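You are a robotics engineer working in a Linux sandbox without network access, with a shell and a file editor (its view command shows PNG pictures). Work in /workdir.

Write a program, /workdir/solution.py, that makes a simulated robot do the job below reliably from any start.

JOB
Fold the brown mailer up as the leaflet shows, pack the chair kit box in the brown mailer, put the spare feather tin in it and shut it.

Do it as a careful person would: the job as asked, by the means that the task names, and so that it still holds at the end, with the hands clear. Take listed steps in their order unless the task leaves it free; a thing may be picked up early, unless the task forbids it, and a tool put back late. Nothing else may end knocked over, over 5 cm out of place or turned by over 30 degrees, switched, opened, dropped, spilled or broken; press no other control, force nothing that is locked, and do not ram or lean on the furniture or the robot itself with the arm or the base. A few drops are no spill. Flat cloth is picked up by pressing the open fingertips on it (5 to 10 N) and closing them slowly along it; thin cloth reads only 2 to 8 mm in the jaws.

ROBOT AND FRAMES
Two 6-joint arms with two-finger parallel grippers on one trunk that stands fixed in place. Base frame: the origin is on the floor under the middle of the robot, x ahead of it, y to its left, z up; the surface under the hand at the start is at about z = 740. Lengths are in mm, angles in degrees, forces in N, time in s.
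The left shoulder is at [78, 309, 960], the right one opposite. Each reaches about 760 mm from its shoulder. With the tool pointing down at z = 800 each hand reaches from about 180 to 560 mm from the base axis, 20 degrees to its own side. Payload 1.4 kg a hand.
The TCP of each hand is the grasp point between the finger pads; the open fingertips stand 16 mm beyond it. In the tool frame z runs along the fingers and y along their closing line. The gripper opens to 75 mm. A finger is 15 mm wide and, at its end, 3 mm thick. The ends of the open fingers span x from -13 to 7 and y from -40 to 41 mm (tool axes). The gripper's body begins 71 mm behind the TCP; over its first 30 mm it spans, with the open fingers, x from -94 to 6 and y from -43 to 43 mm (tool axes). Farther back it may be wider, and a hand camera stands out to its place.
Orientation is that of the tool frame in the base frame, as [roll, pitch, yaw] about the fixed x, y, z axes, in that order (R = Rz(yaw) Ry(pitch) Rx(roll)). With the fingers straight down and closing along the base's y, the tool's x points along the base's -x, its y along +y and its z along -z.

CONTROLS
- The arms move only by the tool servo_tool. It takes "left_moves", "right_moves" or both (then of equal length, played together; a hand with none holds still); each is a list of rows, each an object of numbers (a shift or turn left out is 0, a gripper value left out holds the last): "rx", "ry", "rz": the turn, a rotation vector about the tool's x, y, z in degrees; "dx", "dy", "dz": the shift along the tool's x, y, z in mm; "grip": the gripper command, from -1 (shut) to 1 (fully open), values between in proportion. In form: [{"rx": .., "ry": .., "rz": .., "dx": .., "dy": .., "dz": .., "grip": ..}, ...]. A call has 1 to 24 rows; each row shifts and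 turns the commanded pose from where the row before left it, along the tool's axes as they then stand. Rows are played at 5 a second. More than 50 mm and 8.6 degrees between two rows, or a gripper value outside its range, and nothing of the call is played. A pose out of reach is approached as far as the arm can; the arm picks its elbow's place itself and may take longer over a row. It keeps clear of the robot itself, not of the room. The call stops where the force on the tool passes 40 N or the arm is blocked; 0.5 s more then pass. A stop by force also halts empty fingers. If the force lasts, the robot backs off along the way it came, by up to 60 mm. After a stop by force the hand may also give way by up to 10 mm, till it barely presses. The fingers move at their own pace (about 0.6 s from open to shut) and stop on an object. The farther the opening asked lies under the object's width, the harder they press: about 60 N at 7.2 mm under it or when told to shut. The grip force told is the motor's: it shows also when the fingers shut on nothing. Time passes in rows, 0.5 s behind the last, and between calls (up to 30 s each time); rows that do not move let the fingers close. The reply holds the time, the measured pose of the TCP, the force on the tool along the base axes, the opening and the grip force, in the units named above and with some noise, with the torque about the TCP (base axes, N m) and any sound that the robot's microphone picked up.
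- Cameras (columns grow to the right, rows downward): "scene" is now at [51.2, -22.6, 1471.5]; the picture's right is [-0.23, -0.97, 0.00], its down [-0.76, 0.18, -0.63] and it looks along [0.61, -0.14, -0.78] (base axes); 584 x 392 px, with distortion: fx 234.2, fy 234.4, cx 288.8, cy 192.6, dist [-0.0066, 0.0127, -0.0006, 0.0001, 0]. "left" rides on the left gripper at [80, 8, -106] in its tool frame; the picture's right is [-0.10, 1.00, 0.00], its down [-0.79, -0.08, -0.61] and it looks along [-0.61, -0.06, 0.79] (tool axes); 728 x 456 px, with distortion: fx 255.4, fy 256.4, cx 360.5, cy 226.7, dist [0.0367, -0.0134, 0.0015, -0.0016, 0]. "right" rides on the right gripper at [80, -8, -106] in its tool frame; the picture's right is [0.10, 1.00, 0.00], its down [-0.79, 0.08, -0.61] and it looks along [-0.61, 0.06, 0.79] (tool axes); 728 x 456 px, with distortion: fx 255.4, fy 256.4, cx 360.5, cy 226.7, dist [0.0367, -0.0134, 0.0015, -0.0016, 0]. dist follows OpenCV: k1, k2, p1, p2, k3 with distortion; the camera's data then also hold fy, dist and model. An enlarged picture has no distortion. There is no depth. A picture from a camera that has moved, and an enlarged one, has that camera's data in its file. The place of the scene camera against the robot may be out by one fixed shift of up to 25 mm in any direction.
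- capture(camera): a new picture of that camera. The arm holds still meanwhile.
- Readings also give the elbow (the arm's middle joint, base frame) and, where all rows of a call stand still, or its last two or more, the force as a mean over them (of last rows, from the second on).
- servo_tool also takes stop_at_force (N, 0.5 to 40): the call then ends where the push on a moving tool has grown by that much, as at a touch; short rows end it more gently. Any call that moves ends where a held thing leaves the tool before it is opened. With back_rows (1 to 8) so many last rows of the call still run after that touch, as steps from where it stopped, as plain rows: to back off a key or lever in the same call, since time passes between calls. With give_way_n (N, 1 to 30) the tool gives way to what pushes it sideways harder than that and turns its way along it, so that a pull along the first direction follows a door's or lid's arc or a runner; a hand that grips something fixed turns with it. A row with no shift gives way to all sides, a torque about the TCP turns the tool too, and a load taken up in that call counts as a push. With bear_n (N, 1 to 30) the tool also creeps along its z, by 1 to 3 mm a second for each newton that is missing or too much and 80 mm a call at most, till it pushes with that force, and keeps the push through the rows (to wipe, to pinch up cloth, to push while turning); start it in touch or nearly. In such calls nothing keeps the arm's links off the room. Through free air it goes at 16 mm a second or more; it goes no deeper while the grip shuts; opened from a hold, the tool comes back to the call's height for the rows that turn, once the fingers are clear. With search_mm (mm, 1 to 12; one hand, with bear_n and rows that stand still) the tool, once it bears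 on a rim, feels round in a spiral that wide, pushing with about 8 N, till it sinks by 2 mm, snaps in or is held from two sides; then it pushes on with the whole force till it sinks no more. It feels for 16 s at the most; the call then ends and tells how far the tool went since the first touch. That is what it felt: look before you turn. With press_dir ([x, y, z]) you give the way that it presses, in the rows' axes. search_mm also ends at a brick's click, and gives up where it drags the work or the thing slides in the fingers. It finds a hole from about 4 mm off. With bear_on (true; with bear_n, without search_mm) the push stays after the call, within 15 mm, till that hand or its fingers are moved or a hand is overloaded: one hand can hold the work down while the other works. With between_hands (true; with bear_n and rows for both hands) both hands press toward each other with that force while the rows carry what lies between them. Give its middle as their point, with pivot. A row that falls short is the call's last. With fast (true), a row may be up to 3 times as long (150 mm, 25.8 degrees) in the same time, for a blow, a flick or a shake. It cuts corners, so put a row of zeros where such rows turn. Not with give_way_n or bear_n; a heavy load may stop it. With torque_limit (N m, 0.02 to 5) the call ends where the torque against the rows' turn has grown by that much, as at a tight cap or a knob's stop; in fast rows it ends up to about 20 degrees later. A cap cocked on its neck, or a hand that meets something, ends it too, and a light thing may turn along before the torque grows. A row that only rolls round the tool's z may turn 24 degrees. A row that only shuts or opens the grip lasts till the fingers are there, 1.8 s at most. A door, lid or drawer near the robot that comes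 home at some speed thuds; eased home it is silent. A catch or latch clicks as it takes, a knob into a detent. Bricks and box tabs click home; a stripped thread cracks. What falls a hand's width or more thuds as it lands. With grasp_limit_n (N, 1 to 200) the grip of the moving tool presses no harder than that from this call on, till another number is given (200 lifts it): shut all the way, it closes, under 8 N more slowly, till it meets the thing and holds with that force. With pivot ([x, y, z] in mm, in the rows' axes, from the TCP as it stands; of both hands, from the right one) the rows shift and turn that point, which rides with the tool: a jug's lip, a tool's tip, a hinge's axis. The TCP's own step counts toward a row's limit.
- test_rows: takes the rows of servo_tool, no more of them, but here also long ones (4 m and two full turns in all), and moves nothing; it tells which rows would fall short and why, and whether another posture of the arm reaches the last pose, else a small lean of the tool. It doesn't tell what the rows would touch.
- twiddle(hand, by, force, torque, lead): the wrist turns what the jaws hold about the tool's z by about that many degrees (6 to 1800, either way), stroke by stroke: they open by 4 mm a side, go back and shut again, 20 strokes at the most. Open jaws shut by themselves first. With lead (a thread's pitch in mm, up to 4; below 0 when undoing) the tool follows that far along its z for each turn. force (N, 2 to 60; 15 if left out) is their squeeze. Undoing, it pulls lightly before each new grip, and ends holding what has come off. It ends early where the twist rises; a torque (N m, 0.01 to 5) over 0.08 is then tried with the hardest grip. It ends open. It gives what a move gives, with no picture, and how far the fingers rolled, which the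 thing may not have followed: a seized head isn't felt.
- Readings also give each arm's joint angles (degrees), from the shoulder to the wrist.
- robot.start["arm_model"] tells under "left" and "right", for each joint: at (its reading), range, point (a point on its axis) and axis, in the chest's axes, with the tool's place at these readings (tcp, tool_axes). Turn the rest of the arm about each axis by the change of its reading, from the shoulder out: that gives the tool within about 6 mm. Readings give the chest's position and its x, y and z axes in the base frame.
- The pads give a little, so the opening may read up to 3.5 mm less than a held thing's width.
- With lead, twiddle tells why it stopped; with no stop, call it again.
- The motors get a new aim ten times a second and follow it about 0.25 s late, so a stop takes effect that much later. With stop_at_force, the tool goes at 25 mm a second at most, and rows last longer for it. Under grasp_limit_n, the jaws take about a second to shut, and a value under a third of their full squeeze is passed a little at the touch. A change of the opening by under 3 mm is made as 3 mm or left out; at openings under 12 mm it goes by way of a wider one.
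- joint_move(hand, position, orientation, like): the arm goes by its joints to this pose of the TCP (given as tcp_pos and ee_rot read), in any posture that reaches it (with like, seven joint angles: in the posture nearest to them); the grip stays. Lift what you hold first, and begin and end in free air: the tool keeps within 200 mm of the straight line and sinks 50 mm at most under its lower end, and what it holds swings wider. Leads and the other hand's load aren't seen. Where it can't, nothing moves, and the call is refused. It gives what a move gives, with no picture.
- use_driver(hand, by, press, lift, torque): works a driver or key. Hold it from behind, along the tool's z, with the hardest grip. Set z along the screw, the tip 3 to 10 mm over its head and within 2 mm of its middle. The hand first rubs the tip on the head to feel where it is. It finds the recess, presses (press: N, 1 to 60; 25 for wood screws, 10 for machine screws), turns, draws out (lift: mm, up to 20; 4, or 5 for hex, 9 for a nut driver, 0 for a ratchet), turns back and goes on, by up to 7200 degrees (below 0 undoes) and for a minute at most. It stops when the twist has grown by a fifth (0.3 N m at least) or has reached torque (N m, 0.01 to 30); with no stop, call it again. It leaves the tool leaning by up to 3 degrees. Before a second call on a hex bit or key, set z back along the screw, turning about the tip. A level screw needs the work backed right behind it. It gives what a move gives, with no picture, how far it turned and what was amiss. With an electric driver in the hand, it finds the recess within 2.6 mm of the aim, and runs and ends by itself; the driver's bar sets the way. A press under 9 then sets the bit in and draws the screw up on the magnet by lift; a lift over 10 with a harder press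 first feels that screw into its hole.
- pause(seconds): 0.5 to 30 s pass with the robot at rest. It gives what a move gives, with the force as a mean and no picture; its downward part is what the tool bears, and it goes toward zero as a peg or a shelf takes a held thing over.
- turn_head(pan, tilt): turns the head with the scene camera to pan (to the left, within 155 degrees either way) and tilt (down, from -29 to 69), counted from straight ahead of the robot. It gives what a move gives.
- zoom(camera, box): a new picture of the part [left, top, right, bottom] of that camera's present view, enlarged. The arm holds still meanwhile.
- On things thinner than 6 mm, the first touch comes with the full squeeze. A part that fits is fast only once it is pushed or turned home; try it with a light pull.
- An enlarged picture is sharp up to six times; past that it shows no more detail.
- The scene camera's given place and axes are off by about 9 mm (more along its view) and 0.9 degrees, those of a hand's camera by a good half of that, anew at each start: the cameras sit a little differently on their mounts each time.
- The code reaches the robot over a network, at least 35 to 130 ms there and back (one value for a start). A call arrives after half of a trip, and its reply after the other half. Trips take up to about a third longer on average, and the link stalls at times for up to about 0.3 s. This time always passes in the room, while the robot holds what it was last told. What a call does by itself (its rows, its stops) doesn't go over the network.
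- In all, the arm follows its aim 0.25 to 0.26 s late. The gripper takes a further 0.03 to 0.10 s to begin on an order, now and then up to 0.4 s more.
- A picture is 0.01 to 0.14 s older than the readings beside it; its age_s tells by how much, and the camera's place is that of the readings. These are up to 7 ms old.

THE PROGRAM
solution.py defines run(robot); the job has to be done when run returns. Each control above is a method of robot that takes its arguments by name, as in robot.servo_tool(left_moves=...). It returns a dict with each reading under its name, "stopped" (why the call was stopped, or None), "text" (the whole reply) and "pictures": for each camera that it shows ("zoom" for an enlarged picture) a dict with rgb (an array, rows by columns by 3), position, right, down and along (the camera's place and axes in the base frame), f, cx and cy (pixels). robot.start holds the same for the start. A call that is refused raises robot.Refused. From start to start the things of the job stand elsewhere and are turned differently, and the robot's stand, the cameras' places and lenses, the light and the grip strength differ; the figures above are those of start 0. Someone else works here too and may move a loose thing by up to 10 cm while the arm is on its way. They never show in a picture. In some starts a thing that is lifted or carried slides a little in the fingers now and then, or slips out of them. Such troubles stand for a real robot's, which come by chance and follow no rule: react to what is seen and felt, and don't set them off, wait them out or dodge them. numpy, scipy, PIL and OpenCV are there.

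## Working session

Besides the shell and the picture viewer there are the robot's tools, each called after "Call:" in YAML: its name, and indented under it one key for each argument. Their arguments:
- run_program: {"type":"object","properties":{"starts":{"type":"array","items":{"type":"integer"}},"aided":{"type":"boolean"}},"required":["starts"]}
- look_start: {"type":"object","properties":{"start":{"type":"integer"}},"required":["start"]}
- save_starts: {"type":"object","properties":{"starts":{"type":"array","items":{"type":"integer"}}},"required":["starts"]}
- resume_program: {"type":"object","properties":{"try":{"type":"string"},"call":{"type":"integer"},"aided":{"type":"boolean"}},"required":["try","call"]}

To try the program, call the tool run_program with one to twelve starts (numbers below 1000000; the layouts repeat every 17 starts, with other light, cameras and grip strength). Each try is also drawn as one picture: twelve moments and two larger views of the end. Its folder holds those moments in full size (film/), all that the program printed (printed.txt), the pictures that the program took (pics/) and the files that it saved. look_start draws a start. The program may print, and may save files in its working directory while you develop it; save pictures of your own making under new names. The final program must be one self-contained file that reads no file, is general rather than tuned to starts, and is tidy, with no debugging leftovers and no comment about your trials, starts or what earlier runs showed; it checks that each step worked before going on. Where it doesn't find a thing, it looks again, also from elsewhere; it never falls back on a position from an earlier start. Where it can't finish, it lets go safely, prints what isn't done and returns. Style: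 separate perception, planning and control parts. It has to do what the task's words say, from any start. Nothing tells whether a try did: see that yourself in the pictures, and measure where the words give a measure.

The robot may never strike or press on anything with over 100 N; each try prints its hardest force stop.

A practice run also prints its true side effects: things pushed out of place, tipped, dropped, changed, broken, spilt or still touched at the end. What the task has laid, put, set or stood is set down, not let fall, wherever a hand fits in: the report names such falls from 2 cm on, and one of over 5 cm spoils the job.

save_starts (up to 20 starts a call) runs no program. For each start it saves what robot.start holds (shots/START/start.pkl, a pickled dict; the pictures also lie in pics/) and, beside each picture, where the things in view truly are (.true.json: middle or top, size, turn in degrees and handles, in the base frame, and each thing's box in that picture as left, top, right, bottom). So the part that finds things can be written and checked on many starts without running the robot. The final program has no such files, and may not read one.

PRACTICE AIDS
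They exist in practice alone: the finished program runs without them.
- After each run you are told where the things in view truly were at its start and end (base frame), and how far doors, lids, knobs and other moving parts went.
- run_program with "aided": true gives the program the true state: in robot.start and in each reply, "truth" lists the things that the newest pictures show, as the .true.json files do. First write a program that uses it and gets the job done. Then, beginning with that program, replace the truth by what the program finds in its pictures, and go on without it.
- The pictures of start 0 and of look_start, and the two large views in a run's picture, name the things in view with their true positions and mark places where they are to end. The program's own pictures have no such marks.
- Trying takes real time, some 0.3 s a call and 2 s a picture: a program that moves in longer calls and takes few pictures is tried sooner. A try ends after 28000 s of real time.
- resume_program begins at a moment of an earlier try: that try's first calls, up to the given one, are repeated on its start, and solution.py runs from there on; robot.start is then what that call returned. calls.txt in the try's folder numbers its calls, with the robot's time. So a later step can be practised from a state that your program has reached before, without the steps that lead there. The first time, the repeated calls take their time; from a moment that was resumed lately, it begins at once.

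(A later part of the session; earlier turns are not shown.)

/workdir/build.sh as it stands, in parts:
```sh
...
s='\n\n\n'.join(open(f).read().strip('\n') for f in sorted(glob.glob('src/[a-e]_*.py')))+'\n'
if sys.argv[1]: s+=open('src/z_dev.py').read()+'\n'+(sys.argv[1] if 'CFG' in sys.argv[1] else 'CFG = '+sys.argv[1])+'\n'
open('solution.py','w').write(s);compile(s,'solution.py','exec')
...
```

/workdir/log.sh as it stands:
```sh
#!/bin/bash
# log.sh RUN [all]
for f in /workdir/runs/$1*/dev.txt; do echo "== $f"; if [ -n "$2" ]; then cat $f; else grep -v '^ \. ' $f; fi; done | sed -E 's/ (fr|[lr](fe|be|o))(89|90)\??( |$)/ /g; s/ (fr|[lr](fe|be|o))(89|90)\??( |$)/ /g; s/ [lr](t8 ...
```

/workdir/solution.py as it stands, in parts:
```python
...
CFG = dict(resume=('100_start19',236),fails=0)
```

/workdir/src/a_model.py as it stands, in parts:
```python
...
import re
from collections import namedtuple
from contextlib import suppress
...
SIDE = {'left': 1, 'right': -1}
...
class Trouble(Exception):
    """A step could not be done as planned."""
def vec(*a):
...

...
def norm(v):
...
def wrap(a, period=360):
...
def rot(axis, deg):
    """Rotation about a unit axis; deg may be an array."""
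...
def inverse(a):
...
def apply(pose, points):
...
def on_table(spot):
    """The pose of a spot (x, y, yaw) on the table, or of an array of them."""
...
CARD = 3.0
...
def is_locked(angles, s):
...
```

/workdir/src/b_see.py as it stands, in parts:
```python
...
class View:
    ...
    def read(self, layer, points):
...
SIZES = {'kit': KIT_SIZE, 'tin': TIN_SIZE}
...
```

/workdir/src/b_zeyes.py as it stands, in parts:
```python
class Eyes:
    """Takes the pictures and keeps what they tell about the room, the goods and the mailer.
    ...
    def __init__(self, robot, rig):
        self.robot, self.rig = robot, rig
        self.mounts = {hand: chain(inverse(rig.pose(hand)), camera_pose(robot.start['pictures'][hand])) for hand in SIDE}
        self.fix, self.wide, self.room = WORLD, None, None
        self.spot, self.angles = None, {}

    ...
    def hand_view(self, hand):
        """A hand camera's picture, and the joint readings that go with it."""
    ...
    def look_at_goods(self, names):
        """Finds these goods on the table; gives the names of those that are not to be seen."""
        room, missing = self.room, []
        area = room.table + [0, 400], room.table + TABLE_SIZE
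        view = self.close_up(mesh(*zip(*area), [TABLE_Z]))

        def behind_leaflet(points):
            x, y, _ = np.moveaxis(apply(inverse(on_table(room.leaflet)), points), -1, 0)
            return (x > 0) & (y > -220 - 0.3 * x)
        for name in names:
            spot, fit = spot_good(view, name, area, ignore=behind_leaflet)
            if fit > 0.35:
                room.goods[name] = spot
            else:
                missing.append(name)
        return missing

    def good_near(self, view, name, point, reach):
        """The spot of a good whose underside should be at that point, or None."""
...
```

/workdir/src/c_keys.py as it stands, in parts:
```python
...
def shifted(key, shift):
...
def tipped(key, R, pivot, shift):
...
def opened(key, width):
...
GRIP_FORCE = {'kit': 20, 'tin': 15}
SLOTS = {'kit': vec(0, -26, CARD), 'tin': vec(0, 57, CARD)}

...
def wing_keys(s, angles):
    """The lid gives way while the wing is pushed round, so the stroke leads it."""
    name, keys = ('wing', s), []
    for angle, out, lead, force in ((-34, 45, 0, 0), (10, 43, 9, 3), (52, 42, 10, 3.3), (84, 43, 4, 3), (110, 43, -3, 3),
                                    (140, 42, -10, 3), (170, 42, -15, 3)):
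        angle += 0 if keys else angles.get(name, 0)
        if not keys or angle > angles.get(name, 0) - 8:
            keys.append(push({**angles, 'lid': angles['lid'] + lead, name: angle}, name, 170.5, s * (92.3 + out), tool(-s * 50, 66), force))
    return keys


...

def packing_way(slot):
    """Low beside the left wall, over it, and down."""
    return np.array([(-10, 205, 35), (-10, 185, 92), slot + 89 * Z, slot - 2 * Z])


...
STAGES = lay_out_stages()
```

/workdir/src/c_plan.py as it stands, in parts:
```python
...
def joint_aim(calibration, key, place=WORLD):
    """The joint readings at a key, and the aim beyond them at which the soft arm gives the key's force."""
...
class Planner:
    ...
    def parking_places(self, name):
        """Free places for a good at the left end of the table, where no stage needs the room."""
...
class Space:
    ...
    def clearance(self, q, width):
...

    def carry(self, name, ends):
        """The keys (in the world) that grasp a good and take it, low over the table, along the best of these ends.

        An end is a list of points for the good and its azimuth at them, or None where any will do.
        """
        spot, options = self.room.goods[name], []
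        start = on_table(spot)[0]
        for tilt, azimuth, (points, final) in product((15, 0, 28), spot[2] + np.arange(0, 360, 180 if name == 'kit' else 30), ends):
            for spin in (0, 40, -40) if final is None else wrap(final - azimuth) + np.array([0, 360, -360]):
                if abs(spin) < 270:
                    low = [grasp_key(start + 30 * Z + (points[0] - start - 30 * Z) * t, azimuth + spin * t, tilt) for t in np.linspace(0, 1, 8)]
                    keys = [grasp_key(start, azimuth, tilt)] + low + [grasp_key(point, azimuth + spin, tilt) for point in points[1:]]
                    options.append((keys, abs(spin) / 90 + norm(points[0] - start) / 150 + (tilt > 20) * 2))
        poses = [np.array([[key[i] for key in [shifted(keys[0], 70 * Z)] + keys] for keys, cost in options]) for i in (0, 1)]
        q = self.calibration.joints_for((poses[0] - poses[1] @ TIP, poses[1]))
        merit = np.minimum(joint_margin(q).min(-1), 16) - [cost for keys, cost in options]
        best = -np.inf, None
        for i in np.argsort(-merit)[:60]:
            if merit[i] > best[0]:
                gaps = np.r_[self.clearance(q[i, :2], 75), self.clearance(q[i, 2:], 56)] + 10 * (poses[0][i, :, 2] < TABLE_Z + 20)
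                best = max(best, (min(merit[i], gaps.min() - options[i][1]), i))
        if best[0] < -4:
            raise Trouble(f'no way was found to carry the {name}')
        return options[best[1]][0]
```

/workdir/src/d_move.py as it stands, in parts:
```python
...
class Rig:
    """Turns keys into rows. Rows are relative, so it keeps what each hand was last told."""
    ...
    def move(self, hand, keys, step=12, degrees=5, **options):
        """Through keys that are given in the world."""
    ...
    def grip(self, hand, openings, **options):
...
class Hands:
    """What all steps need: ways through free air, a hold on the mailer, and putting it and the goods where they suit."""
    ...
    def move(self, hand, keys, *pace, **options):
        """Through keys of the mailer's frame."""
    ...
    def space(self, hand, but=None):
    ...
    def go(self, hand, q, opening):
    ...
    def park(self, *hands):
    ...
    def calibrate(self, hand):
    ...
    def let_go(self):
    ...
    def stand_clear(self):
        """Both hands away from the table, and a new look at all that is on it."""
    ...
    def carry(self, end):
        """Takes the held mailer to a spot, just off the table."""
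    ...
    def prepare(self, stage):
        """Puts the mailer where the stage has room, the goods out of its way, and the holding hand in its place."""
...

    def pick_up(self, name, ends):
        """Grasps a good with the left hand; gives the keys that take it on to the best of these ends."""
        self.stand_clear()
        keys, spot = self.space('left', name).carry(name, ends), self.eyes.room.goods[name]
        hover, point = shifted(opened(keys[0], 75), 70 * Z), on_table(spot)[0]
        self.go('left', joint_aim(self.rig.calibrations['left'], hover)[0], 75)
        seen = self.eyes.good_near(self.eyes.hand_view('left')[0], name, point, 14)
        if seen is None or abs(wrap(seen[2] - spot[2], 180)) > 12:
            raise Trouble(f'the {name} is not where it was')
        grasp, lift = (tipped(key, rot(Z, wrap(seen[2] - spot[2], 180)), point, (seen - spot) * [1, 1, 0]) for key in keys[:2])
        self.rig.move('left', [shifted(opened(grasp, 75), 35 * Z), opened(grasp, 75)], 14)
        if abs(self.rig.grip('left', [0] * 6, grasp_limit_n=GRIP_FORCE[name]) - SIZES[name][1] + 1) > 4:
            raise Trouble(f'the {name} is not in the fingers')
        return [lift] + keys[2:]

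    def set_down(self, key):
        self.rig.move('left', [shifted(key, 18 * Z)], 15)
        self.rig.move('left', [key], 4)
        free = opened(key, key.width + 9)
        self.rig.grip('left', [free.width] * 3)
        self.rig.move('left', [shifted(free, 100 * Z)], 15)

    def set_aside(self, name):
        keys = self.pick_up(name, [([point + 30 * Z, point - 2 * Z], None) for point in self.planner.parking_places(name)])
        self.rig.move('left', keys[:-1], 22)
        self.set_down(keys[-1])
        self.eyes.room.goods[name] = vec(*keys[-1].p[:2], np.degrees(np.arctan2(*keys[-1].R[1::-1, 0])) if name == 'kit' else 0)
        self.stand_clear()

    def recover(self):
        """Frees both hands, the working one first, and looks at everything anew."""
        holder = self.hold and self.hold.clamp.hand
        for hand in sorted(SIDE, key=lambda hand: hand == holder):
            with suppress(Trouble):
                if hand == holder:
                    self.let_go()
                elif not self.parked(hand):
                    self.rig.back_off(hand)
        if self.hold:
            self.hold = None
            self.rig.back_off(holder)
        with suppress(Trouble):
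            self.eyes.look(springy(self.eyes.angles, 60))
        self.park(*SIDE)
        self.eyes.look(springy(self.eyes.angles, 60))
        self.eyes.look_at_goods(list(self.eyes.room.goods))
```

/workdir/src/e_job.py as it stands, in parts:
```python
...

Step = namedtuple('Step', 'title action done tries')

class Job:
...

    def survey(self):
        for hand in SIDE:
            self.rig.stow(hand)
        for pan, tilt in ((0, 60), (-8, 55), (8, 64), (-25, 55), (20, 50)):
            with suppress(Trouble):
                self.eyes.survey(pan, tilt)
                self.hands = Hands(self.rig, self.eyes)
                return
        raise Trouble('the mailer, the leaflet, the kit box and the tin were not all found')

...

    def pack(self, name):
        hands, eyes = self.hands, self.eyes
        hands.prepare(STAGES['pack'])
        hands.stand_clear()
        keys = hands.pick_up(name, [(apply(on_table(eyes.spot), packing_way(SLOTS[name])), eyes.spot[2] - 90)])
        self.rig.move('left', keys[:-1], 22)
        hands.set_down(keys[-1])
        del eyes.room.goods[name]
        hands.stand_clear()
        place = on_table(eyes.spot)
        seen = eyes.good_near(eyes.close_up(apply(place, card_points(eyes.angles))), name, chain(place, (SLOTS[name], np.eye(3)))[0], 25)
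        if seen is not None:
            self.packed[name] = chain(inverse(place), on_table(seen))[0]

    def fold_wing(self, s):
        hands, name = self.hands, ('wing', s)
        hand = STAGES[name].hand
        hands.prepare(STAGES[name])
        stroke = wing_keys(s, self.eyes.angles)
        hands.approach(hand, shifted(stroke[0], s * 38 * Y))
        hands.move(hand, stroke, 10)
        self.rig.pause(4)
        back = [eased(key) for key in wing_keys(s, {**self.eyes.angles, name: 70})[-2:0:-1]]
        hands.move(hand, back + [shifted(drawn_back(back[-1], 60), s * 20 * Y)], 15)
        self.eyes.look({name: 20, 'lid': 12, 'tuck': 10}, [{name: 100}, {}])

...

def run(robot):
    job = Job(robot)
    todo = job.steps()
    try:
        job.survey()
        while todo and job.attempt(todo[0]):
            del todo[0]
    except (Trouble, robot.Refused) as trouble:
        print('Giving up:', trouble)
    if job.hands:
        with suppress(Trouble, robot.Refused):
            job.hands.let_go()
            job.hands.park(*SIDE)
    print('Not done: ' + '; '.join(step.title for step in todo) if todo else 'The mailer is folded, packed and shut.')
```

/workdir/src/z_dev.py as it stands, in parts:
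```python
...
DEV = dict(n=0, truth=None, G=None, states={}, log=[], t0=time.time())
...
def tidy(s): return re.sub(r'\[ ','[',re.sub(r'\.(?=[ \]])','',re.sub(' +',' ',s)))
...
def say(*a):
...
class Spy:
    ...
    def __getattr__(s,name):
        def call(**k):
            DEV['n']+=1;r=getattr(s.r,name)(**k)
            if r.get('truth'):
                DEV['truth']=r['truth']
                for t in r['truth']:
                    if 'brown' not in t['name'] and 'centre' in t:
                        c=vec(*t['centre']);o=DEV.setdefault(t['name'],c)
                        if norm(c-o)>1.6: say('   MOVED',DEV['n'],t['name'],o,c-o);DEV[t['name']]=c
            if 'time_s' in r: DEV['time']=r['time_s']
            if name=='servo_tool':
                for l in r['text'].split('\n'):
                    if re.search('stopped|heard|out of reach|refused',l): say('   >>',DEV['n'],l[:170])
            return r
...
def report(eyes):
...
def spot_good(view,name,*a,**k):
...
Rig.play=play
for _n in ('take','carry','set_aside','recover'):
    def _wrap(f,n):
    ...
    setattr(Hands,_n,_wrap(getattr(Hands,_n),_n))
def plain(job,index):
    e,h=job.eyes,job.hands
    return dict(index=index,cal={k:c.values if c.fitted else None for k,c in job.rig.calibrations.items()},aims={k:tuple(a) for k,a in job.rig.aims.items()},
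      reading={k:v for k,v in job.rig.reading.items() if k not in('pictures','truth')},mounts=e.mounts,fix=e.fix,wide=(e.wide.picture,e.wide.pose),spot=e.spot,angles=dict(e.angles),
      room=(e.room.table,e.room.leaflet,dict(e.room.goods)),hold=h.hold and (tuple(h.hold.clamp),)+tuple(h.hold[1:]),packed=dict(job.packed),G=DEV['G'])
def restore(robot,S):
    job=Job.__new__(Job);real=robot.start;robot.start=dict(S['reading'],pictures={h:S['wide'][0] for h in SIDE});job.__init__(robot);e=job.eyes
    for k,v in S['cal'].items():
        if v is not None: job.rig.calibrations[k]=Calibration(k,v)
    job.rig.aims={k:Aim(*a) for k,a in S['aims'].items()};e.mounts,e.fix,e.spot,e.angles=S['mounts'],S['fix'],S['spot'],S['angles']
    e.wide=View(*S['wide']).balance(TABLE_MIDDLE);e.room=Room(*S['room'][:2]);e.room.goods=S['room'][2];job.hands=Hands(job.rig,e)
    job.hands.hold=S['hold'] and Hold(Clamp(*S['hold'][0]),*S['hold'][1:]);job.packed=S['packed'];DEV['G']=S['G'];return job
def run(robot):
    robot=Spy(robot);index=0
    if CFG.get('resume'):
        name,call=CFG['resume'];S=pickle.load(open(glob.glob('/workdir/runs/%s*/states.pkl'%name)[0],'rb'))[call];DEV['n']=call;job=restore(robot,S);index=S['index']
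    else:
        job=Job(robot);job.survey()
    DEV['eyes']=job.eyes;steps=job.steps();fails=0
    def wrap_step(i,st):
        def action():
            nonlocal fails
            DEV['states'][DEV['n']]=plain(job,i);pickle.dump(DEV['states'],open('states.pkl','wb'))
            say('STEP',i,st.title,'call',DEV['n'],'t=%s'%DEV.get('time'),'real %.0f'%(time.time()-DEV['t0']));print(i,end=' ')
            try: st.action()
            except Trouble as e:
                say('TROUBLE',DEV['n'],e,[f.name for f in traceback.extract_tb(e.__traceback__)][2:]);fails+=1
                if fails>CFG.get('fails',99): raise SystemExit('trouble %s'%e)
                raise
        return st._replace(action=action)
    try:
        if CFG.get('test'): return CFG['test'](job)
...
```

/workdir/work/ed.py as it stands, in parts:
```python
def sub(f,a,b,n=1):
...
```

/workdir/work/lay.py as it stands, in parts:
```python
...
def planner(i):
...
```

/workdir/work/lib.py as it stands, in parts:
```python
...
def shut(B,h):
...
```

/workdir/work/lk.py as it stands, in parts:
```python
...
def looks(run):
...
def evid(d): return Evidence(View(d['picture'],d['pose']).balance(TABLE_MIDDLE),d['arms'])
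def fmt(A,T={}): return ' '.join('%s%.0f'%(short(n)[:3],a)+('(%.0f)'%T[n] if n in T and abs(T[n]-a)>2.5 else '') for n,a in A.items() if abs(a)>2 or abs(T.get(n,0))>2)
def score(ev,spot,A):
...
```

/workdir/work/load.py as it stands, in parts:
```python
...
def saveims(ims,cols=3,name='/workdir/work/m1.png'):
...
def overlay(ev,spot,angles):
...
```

```bash
cd /workdir; ./log.sh 101 all | sed -n '/STEP 10/,$p' | grep -v "park\|good.*e\[.* 0\.3\]"
```

```text
STEP 10 crease the tuck flap call 275 t=642.8 real 224
 276 approach l 19 tip [41 92 240] lead [3 -3 -2] 0.2 F [-7 5 -4] w 40.5
 277 fold_tuck l 3 tip [44 54 193] lead [2 -4 -1] 0.4 F [-3 3 -1] w 40.5
 278 fold_tuck l 5 tip [46 52 193] lead [1 -2 -1] 0.4 F [-2 1 0] w 2.3
 279 fold_tuck l 17 tip [114 47 135] lead [0 3 -14] 1.9 F [1 1 1] w 2.3
 281 fold_tuck l 6 tip [92 50 170] lead [-2 -0 -3] 1.4 F [3 -4 -0] w 2.3
 282 fold_tuck l 3 tip [89 52 165] lead [1 -2 1] 0.2 F [-0 0 -1] w 45.1
 283 fold_tuck l 3 tip [53 94 205] lead [-1 1 -1] 0.3 F [3 -4 -1] w 45.1
 look 284 0.46:109 [386 -140 0] e[-0.1 -0.4 0.3] ba89 li-23 tu72 lw4?
STEP 11 pack the kit call 284 t=667.3 real 267
 take 284 ('right', 'side', -6, 34, 0)
 carry 285 [351 -100 29]
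 286 carry r 16 tip [7 -46 30] lead [-24 -6 -16] 4.9 F [-7 -1 10] w 9.0
 look 287 0.49:145 [347 -96 30] e[-0.3 0.7 -0.6] ba90 li-23 tu72
 288 let_go r 17 tip [-39 -100 84] lead [-4 1 1] 0.1 F [2 1 -1] w 40.2
 look 290 0.49:180 [347 -95 30] e[-0.3 0.5 -0.2] ba90? li-23? tu72?
 good 291 kit [404 304 49] 0.93 e[1.6 -1.8 -0.7]
 good 291 tin [264 300 0] 0.83 e[0.6 -1.5 -0 ]
 292 pick_up l 8 tip [251 316 78] lead [1 -1 -2] 0.4 F [5 -3 -0] w 75.0
 good 293 kit [406 306 49] 0.93 e[3.6 0.7 -0.7]
 294 pick_up l 5 tip [254 316 8] lead [1 -0 -2] 0.3 F [-1 0 1] w 75.0
 295 pick_up l 6 tip [253 317 6] lead [1 -1 0] 0.1 F [0 -0 -0] w 44.9
 MOVED 296 chair kit box [391 297 751] [-143 -183 35]
 MOVED 297 chair kit box [248 114 786] [95 -234 61]
 297 pack l 42 tip [2 -22 100] lead [-2 -4 -2] 0.4 F [-2 14 -2] w 44.9
 MOVED 298 chair kit box [343 -120 847] [1 -2 -74]
 298 set_down l 4 tip [0 -26 27] lead [-0 -0 -2] 0.1 F [0 -7 0] w 44.9
 MOVED 299 chair kit box [344 -122 773] [0 -1 -17]
 299 set_down l 4 tip [0 -26 10] lead [-0 -0 -3] 0.1 F [1 -6 -0] w 44.9
 MOVED 300 chair kit box [344 -123 756] [1 0 -2]
 300 set_down l 3 tip [0 -26 9] lead [-0 -0 -2] 0.2 F [-0 -1 -0] w 55.0
 301 set_down l 5 tip [-0 -22 100] lead [0 -4 7] 0.7 F [-0 4 -3] w 55.0
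 look 305 0.51:201 [347 -95 31] e[-1.3 -0.5 0.1] ba89? li-22? tu66?
 good 306 tin [264 300 0] 0.83 e[0.6 -1.5 -0 ]
STEP 12 pack the tin call 307 t=720.5 real 330
 308 pick_up l 19 tip [130 384 78] lead [2 -1 -2] 0.6 F [1 1 1] w 75.0
 good 309 tin [264 302 0] 0.76 e[0.1 -0.5 -0 ]
 310 pick_up l 5 tip [130 385 8] lead [2 -2 -2] 0.1 F [0 -0 1] w 75.0
 MOVED 311 spare feather tin [252 295 749] [-4 0 1]
 311 pick_up l 6 tip [129 386 8] lead [2 -2 -2] 0.1 F [0 -1 -0] w 43.9
 MOVED 312 spare feather tin [248 295 750] [54 -349 93]
 312 pack l 24 tip [-1 58 100] lead [1 -1 -2] 0.1 F [-1 12 -1] w 43.9
 MOVED 313 spare feather tin [302 -54 843] [-1 0 -71]
 313 set_down l 4 tip [-1 58 29] lead [1 -1 -4] 0.1 F [-1 0 2] w 43.9
 MOVED 314 spare feather tin [301 -54 772] [0 0 -19]
 314 set_down l 4 tip [-1 57 10] lead [1 -0 -3] 0.1 F [0 1 1] w 43.9
 315 set_down l 3 tip [-1 58 9] lead [1 -1 -2] 0.1 F [0 -2 1] w 55.0
 316 set_down l 5 tip [-0 60 104] lead [0 -3 3] 0.4 F [-0 1 -2] w 55.0
 look 319 0.51:198 [347 -95 31] e[-1.3 -0.5 0.1] ba89? li-22? tu66?
 good 321 tin [317 -47 0] 0.95 e[-0.4 -0.6 0 ]
STEP 13 fold the left wing in call 321 t=752.0 real 364
 take 321 ('right', 'side', -6, 20, 0)
 322 approach r 11 tip [-26 -98 93] lead [-2 -2 -0] 0.3 F [4 -2 -0] w 40.2
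 look 323 0.50:172 [347 -95 31] e[-1.3 -0.5 0.1] ba89 li-22 tu66
 324 take r 16 tip [-4 -101 31] lead [-2 1 1] 0.2 F [-4 1 1] w 8.7
 325 take r 8 tip [-4 -101 31] lead [-2 1 1] 0.2 F [0 -1 2] w 8.7
 326 take r 4 tip [-5 -101 30] lead [-18 4 -13] 3.4 F [1 -0 8] w 8.7
 look 327 0.51:165 [348 -95 31] e[-0.5 -0.5 0.1] ba89 li-22 tu66
 carry 327 [357 -74 15]
 MOVED 328 chair kit box [345 -123 754] [3 16 0]
 MOVED 328 spare feather tin [301 -54 753] [21 25 -1]
 328 carry r 10 tip [-14 -83 37] lead [-17 5 -19] 3.0 F [-0 -2 17] w 9.0
 look 329 0.42:131 [357 -77 16] e[0.7 -0.2 -0.1] ba89 li-20(-23) tu66 lw3?
 330 approach l 14 tip [97 167 109] lead [-1 0 -2] 0.1 F [2 -1 -0] w 0.0
 331 fold_wing l 23 tip [78 56 116] lead [3 2 -4] 0.7 F [-3 5 2] w 0.0
 333 fold_wing l 12 tip [-6 164 158] lead [-1 -0 -3] 0.4 F [2 -3 -1] w 0.0
 look 334 0.41:128/0.28:87 [358 -76 15] e[1.1 0.6 -0.8] ba89 li-23 tu63? lw102
STEP 14 fold the right wing in call 334 t=787.2 real 425
 take 334 ('left', 'front', 50, 26, 0)
 335 let_go r 17 tip [-29 -98 90] lead [-1 1 3] 0.5 F [0 -0 -2] w 40.0
 look 339 0.43:169 [358 -76 15] e[1.1 -0.4 -0.4] ba89? li-23? tu63? lw102?
 341 approach l 17 tip [-49 80 155] lead [-1 -1 -5] 0.6 F [1 -1 1] w 29.9
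 342 approach l 2 tip [-52 49 89] lead [0 1 -2] 0.4 F [-1 6 2] w 29.9
 look 343 0.42:82 [358 -75 15] e[0.5 0.4 -0.8] ba89 li-23 tu63 lw102?
 MOVED 344 chair kit box [348 -107 754] [3 1 0]
 MOVED 344 spare feather tin [322 -29 752] [3 1 1]
 344 take l 12 tip [-51 50 33] lead [-1 0 -1] 0.2 F [0 -2 0] w 2.3
 345 take l 8 tip [-51 50 33] lead [-1 0 -1] 0.2 F [-0 0 0] w 2.3
 346 take l 5 tip [-51 51 32] lead [-6 19 -21] 4.4 F [1 -2 8] w 2.3
 look 347 0.47:103 [358 -75 15] e[-1.5 0.4 0.2] ba88 li-22(-24) tu63 lw102
 348 approach r 17 tip [103 -167 107] lead [-3 1 -2] 0.3 F [-1 0 2] w 0.0
 349 fold_wing r 24 tip [80 -53 115] lead [1 -1 -1] 0.5 F [-8 -1 3] w 0.0
 351 fold_wing r 12 tip [-2 -164 154] lead [-2 0 1] 0.4 F [-1 5 -0] w 0.0
 look 352 0.44:95/0.35:75 [358 -75 16] e[-2.5 1.2 0.2] ba88 li-22 tu65 lw102 rw114(100)
STEP 15 shut the lid call 352 t=833.9 real 489
 353 let_go l 13 tip [-52 53 85] lead [1 -3 2] 0.4 F [0 0 -2] w 29.7
 look 357 0.39:153 [359 -76 15] e[0.1 -0.4 -0.4] ba89? li-24? tu66? lw101? rw114(100)
 359 approach l 20 tip [103 3 223] lead [0 -3 -4] 0.3 F [-8 9 -4] w 51.8
 look 360 0.39:152 [359 -76 15] e[0.1 -0.4 -0.4] ba89 li-24 tu66 lw101 rw114(100)
 MOVED 361 spare feather tin [325 -28 753] [-1 -1 -1]
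 MOVED 362 chair kit box [351 -106 754] [-1 2 0]
 MOVED 362 spare feather tin [324 -29 752] [-1 4 0]
 363 shut_lid l 53 tip [-53 9 57] lead [-20 50 -54] 12.6 F [-3 3 16] w 75.0
 365 shut_lid l 14 tip [-57 4 128] lead [-1 -4 4] 0.6 F [-0 0 -1] w 75.0
 look 367 0.39:121/0.33:97/0.12:31 [359 -73 15] e[0.4 0.6 -0.4] ba92? li87? tu88? lw90? rw90(100)
END 367 880.4 real 533
```

View /workdir/runs/101_start19/film.png

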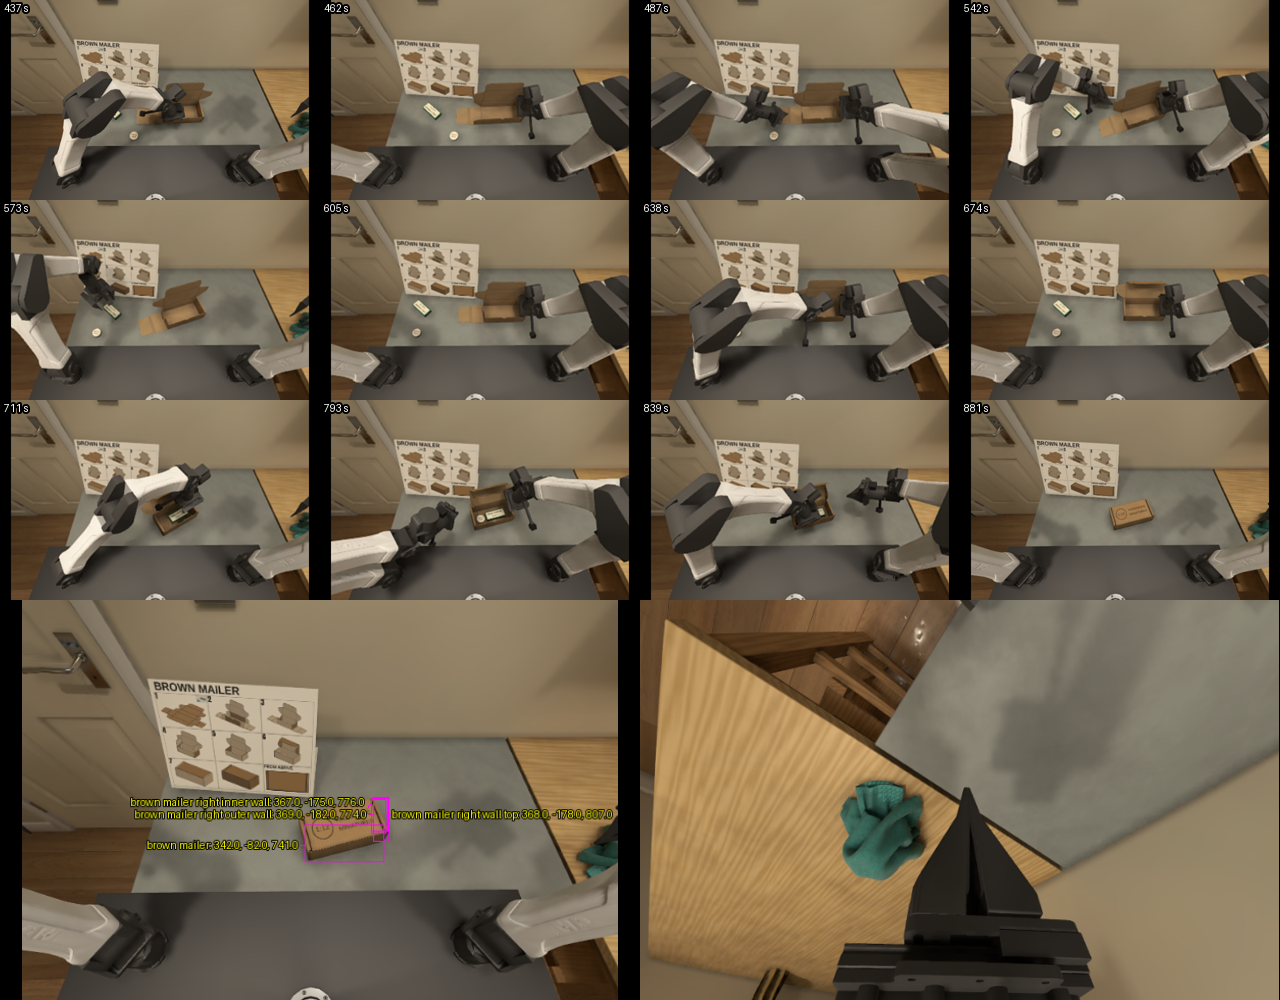

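```bash
cd /workdir/work; cat > t3.py <<'E'
exec(open('lk.py').read())
ims=[]
for d in looks('101'):
    if d['n'] not in (357,367): continue
    ev=evid(d)
    for a,g in d['tracks']: print(d['n'],'got',score(ev,g[2],g[3]),g[2]-d['ts'],fmt({k:v for k,v in g[3].items() if k in('back','lid','tuck',('wing',1),('wing',-1))},d['ta']))
    a,g=max(d['tracks'],key=lambda t:t[1][0])
    if d['n']==367:
        for lid in (70,80,84,87,89,90,91,92): print(lid,score(ev,d['ts'],{**g[3],'back':90,'lid':lid}),end='; ')
    ims+=[cv2.resize(overlay(ev,g[2],g[3])[50:340,150:440],None,fx=2.2,fy=2.2,interpolation=0)]
saveims(ims,2)
E
timeout 100 python t3.py
```

```text
357 got 153/373=0.39 [ 0.1 -0.4 -0.4] bac89 lid-24 tuc66 lw101 rw114(100)
367 got 121/286=0.39 [ 0.4  0.6 -0.4] bac92 lid87 tuc88 lw90 rw90(100)
367 got 97/268=0.33 [ 0.4  0.6 -0.4] bac91 lid69 tuc88 lw90 rw90(100)
367 got 31/244=0.12 [-0.2 -0.2 -0.4] bac91 lid25 tuc88 lw90 rw90(100)
70 52/274=0.18; 80 69/286=0.23; 84 71/307=0.22; 87 71/307=0.22; 89 71/306=0.22; 90 62/310=0.19; 91 64/296=0.20; 92 68/296=0.21; 
```

View /workdir/work/m1.png

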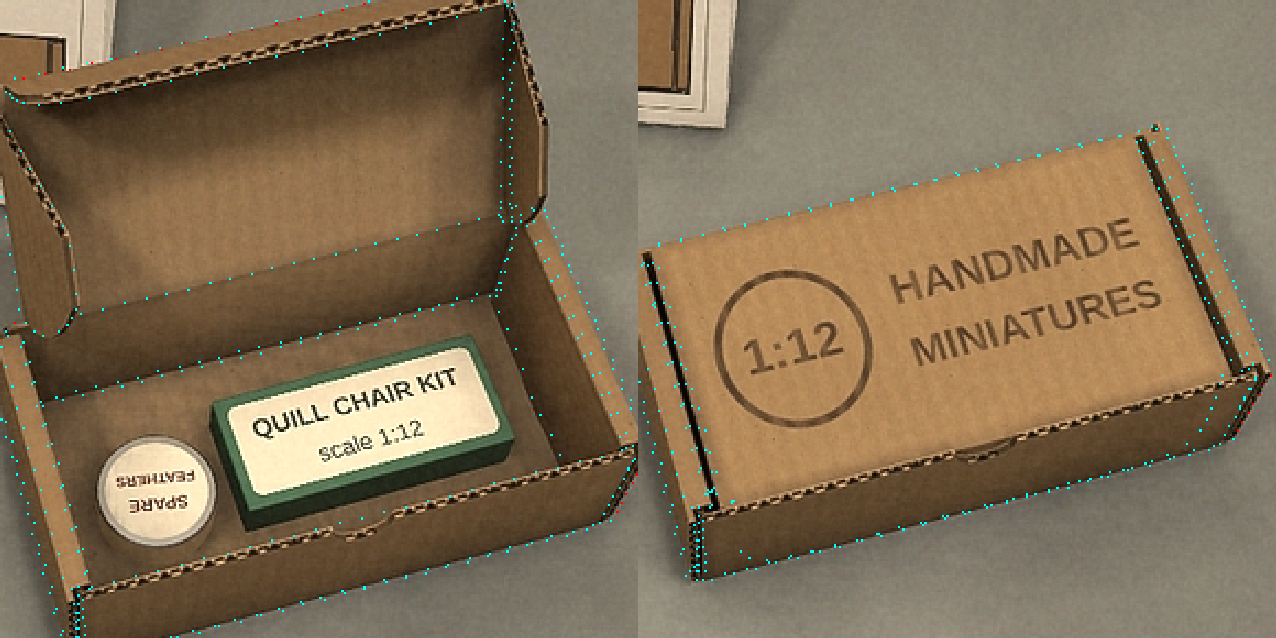

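```bash
cd /workdir; sed -n 1,24p src/a_model.py; python - <<'E'
exec(open('work/ed.py').read())
sub('b_zeyes.py',"self.spot, self.angles = None, {}","self.spot, self.angles, self.packed = None, {}, {}")
sub('b_zeyes.py','''        """Finds these goods on the table; gives the names of those that are not to be seen."""''','''        """Finds these goods, on the table or in the mailer; gives the names of those that are not to be seen."""''')
sub('b_zeyes.py',"""            if fit > 0.35:
                room.goods[name] = spot
            else:
                missing.append(name)
        return missing
""","""            u, v, _ = apply(inverse(on_table(self.spot)), on_table(spot)[0])
            if fit < 0.35:
                missing.append(name)
            elif is_locked(self.angles, 1) and abs(u) < 45 and abs(v) < 90:
                spot = spot_good(view, name, (spot[:2] - 5, spot[:2] + 5), CARD)[0]
                self.packed[name] = vec(*apply(inverse(on_table(self.spot)), on_table(spot)[0])[:2], spot[2] - self.spot[2])
                del room.goods[name]
            else:
                room.goods[name] = spot
        return missing

    def good_place(self, name):
        \"\"\"The middle of a good's underside and the good's turn, in the world.\"\"\"
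        if name in self.packed:
            return apply(on_table(self.spot), vec(*self.packed[name][:2], CARD)), self.spot[2] + self.packed[name][2]
        return on_table(self.room.goods[name])[0], self.room.goods[name][2]
""")
sub('c_plan.py',"def carry(self, name, ends):","def carry(self, name, start, yaw, opening, ends):")
sub('c_plan.py',"""        spot, options = self.room.goods[name], []
        start = on_table(spot)[0]
        for tilt, azimuth, (points, final) in product((15, 0, 28), spot[2] + np.arange(0, 360, 180 if name == 'kit' else 30), ends):
""","""        options = []
        for tilt, turned, (points, final) in product((15, 0, 28), range(0, 360, 180 if name == 'kit' else 30), ends):
            azimuth = turned + (yaw if name == 'kit' else final or 0)
""")
sub('c_plan.py',"self.clearance(q[i, :2], 75), self.clearance(q[i, 2:], 56)","self.clearance(q[i, :2], opening), self.clearance(q[i, 2:], RELEASE)")
sub('c_keys.py',"SLOTS = {'kit': vec(0, -26, CARD), 'tin': vec(0, 57, CARD)}","SLOTS = {'kit': vec(0, -25, CARD), 'tin': vec(0, 54, CARD)}\nRELEASE = 55")
sub('c_keys.py',"(170, 42, -15, 3)","(167, 42, -15, 3)")
sub('c_keys.py','''def packing_way(slot):
    """Low beside the left wall, over it, and down."""
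    return np.array([(-10, 205, 35), (-10, 185, 92), slot + 89 * Z, slot - 2 * Z])
''','''def slot_for(name, packed):
    """The goods lie in a row that has to leave room for the lid's wings at both ends."""
    return SLOTS[name] + (packed['kit'][1] - SLOTS['kit'][1]) * Y if name == 'tin' else SLOTS[name]


def packing_way(slot, inside):
    """Low beside the left wall, over it, and down."""
    return np.array(([slot + 28 * Z] if inside else [(-10, 205, 35), (-10, 185, 92), slot + 89 * Z]) + [slot - 2 * Z])
''')
s=open('src/d_move.py').read()
a=s.index("    def pick_up(self, name, ends):");b=s.index("    def recover(self):")
s=s[:a]+'''    def pick_up(self, name, ends):
        """Grasps a good with the left hand; gives the keys that take it on to the best of these ends."""
        eyes = self.eyes
        (point, yaw), opening = eyes.good_place(name), RELEASE + 2 if name in eyes.packed else 75
        keys = self.space('left', name).carry(name, point, yaw, opening, ends)
        self.go('left', joint_aim(self.rig.calibrations['left'], shifted(opened(keys[0], opening), 70 * Z))[0], opening)
        seen = eyes.good_near(eyes.hand_view('left')[0], name, point, 14)
        turned = 0 if seen is None or name == 'tin' else wrap(seen[2] - yaw, 180)
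        if seen is None or abs(turned) > 12:
            raise Trouble(f'the {name} is not where it was')
        grasp, lift = (tipped(key, rot(Z, turned), point, (seen - point) * [1, 1, 0]) for key in keys[:2])
        self.rig.move('left', [shifted(opened(grasp, opening), 35 * Z), opened(grasp, opening)], 14)
        eyes.packed.pop(name, None)
        eyes.room.goods[name] = seen
        if abs(self.rig.grip('left', [0] * 6, grasp_limit_n=GRIP_FORCE[name]) - SIZES[name][1] + 1) > 4:
            raise Trouble(f'the {name} is not in the fingers')
        return [lift] + keys[2:]

    def transfer(self, name, ends):
        """Takes a good to the best of these ends, sets it down there and looks where it has come to lie."""
        *way, last = self.pick_up(name, ends)
        self.rig.move('left', way + [shifted(last, 18 * Z)], 20)
        self.rig.move('left', [last], 4)
        self.rig.grip('left', [RELEASE] * 3)
        self.rig.move('left', [shifted(opened(last, RELEASE), 100 * Z)], 15)
        self.eyes.room.goods[name] = vec(*last.p[:2], np.degrees(np.arctan2(*last.R[1::-1, 0])))
        self.stand_clear()

    def set_aside(self, name):
        self.stand_clear()
        self.transfer(name, [([point + 30 * Z, point - 2 * Z], None) for point in self.planner.parking_places(name)])

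'''+s[b:]
open('src/d_move.py','w').write(s)
s=open('src/e_job.py').read()
a=s.index("Step = namedtuple");b=s.index("    def survey(self):")
s=s[:a]+'''# A step's done is asked strictly while it has tries left, and leniently after that.
Step = namedtuple('Step', 'title action done tries')


class Job:
    def __init__(self, robot):
        self.rig = Rig(robot)
        self.eyes = Eyes(robot, self.rig)
        self.hands, self.laid, self.tries = None, set(), Counter()

    def angle(self, name):
        return self.eyes.angles.get(name, 0)

    def is_shut(self, lenient=False):
        return self.angle('back') + self.angle('lid') > 172 - 4 * lenient

    def is_packed(self, name, lenient):
        packed = self.eyes.packed
        return name in packed and (lenient or name in self.laid and abs(packed[name][1] - slot_for(name, packed)[1]) < 4)

    def steps(self):
        def hinge(title, action, name, angle, tries, overtaken=self.is_shut):
            return Step(title, action, lambda lenient: self.angle(name) >= angle - 6 * lenient or overtaken(), tries)
        steps = [Step(f'calibrate the {hand} hand', lambda hand=hand: self.hands.calibrate(hand),
                      lambda lenient, hand=hand: self.rig.calibrations[hand].fitted, 3) for hand in SIDE]
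        steps += [hinge('fold the front wall up', self.fold_front_wall, 'front', 58, 12, lambda: self.angle('back') > 20),
                  hinge('fold the back wall up', self.fold_back_wall, 'back', 78, 5, lambda: self.angle(('front ear', -1)) > 40)]
        for side in ('right', 'left'):
            s = SIDE[side]
            steps += [hinge(f'fold the {side} {ear} in', partial(self.fold_ear, (ear, s)), (ear, s), 72, 5) for ear in ('front ear', 'back ear')]
            steps += [Step(f'lock the {side} wall', partial(self.fold_side, s), lambda lenient, s=s: is_locked(self.eyes.angles, s), 5)]
        steps += [hinge('crease the tuck flap', self.fold_tuck, 'tuck', 52, 4)]
        steps += [Step(f'pack the {name}', partial(self.pack, name), partial(self.is_packed, name), 5) for name in ('kit', 'tin')]
        steps += [hinge(f'fold the {side} wing in', partial(self.fold_wing, s), ('wing', s), 90, 4) for side, s in SIDE.items()]
        return steps + [Step('shut the lid', self.shut_lid, self.is_shut, 4)]

    def todo(self):
        return [step for step in self.steps() if not step.done(self.tries[step.title] >= step.tries)]

    def attempt(self, step):
        self.tries[step.title] += 1
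        try:
            step.action()
        except Trouble as trouble:
            print(f'Trouble in the step "{step.title}": {trouble}')
            self.hands.recover()

    def work(self):
        """Always takes on the first step that is not, or no longer, done."""
        while (todo := self.todo()) and self.tries[todo[0].title] < todo[0].tries:
            self.attempt(todo[0])

'''+s[b:]
a=s.index("    def pack(self, name):");b=s.index("    def fold_wing(self, s):")
s=s[:a]+'''    def pack(self, name):
        hands, eyes = self.hands, self.eyes
        self.laid.discard(name)
        hands.prepare(STAGES['pack'])
        hands.stand_clear()
        way = packing_way(slot_for(name, eyes.packed), name in eyes.packed)
        hands.transfer(name, [(apply(on_table(eyes.spot), way), eyes.spot[2] - 90)])
        self.laid.add(name)

'''+s[b:]
a=s.index("def run(robot):")
s=s[:a]+'''def run(robot):
    job = Job(robot)
    try:
        job.survey()
        job.work()
    except (Trouble, robot.Refused) as trouble:
        print('Giving up:', trouble)
    if job.hands:
        with suppress(Trouble, robot.Refused):
            job.hands.let_go()
            job.hands.park(*SIDE)
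    todo = job.todo()
    print('Not done: ' + '; '.join(step.title for step in todo) if todo else 'The mailer is folded, packed and shut.')
'''
open('src/e_job.py','w').write(s)
sub('a_model.py',"from collections import namedtuple","from collections import Counter, namedtuple")
s=open('src/z_dev.py').read()
s=s.replace("packed=dict(job.packed)","packed=dict(e.packed),laid=set(job.laid)").replace("job.packed=S['packed']","e.packed=S['packed'];job.laid=S.get('laid',set())")
s=s.replace("('take','carry','set_aside','recover')","('take','carry','set_aside','recover')")
a=s.index("    DEV['eyes']=job.eyes;steps=job.steps()")
s=s[:a]+'''    DEV['eyes']=job.eyes;titles=[st.title for st in job.steps()];fails=0
    def save(i): DEV['states'][DEV['n']]=plain(job,i);pickle.dump(DEV['states'],open('states.pkl','wb'))
    def attempt(st):
        i=titles.index(st.title);save(i)
        if i>=CFG.get('until',99): raise SystemExit('until')
        def action():
            nonlocal fails
            say('STEP',i,st.title,'call',DEV['n'],'t=%s'%DEV.get('time'),'real %.0f'%(time.time()-DEV['t0']),job.eyes.packed or '');print(i,end=' ')
            try: st.action()
            except Trouble as e:
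                say('TROUBLE',DEV['n'],e,[f.name for f in traceback.extract_tb(e.__traceback__)][2:]);fails+=1
                if fails>CFG.get('fails',99): raise SystemExit('trouble %s'%e)
                raise
        Job.attempt(job,st._replace(action=action))
    job.attempt=attempt
    try:
        if CFG.get('test'): return CFG['test'](job)
        job.work();save(99);print('TODO' if job.todo() else 'DONE',[st.title for st in job.todo()[:1]])
    except (Trouble,SystemExit) as e: print('GAVE UP',e);say('GAVE UP',e)
    except Exception as e: say(traceback.format_exc()[-900:]);raise
    say('END',DEV['n'],DEV.get('time'),'real %.0f'%(time.time()-DEV['t0']),report(job.eyes))
'''
s=s.replace("if norm(c-o)>1.6:","if norm(c-o)>1.6 and not DEV.get('carrying'):")
s=s.replace("def plain(job,index):","""_transfer=Hands.transfer
def transfer(s,*a):
    DEV['carrying']=True
    try: _transfer(s,*a)
    finally: DEV['carrying']=False
Hands.transfer=transfer
def plain(job,index):""")
open('src/z_dev.py','w').write(s)
E
./build.sh "dict(fails=3)"
```

```text
"""Folds a die-cut mailer, packs the kit box and the tin in it and shuts it.

The file has five parts: models, perception, planning, control and the job itself.
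Lengths are in mm, angles in degrees and forces in N. A pose is a pair (point, rotation matrix).
The mailer's frame lies under the middle of its base: u (x) runs towards the lid, v (y) to the left.
"""
import re
from collections import namedtuple
from contextlib import suppress
from functools import partial
from itertools import product

import cv2
import numpy as np
from scipy import ndimage
from scipy.optimize import least_squares
from scipy.spatial import ConvexHull, cKDTree
from scipy.spatial.transform import Rotation

# ======================================================================================
# Models: geometry, the arms and the mailer
# ======================================================================================

X, Y, Z = np.eye(3)
```

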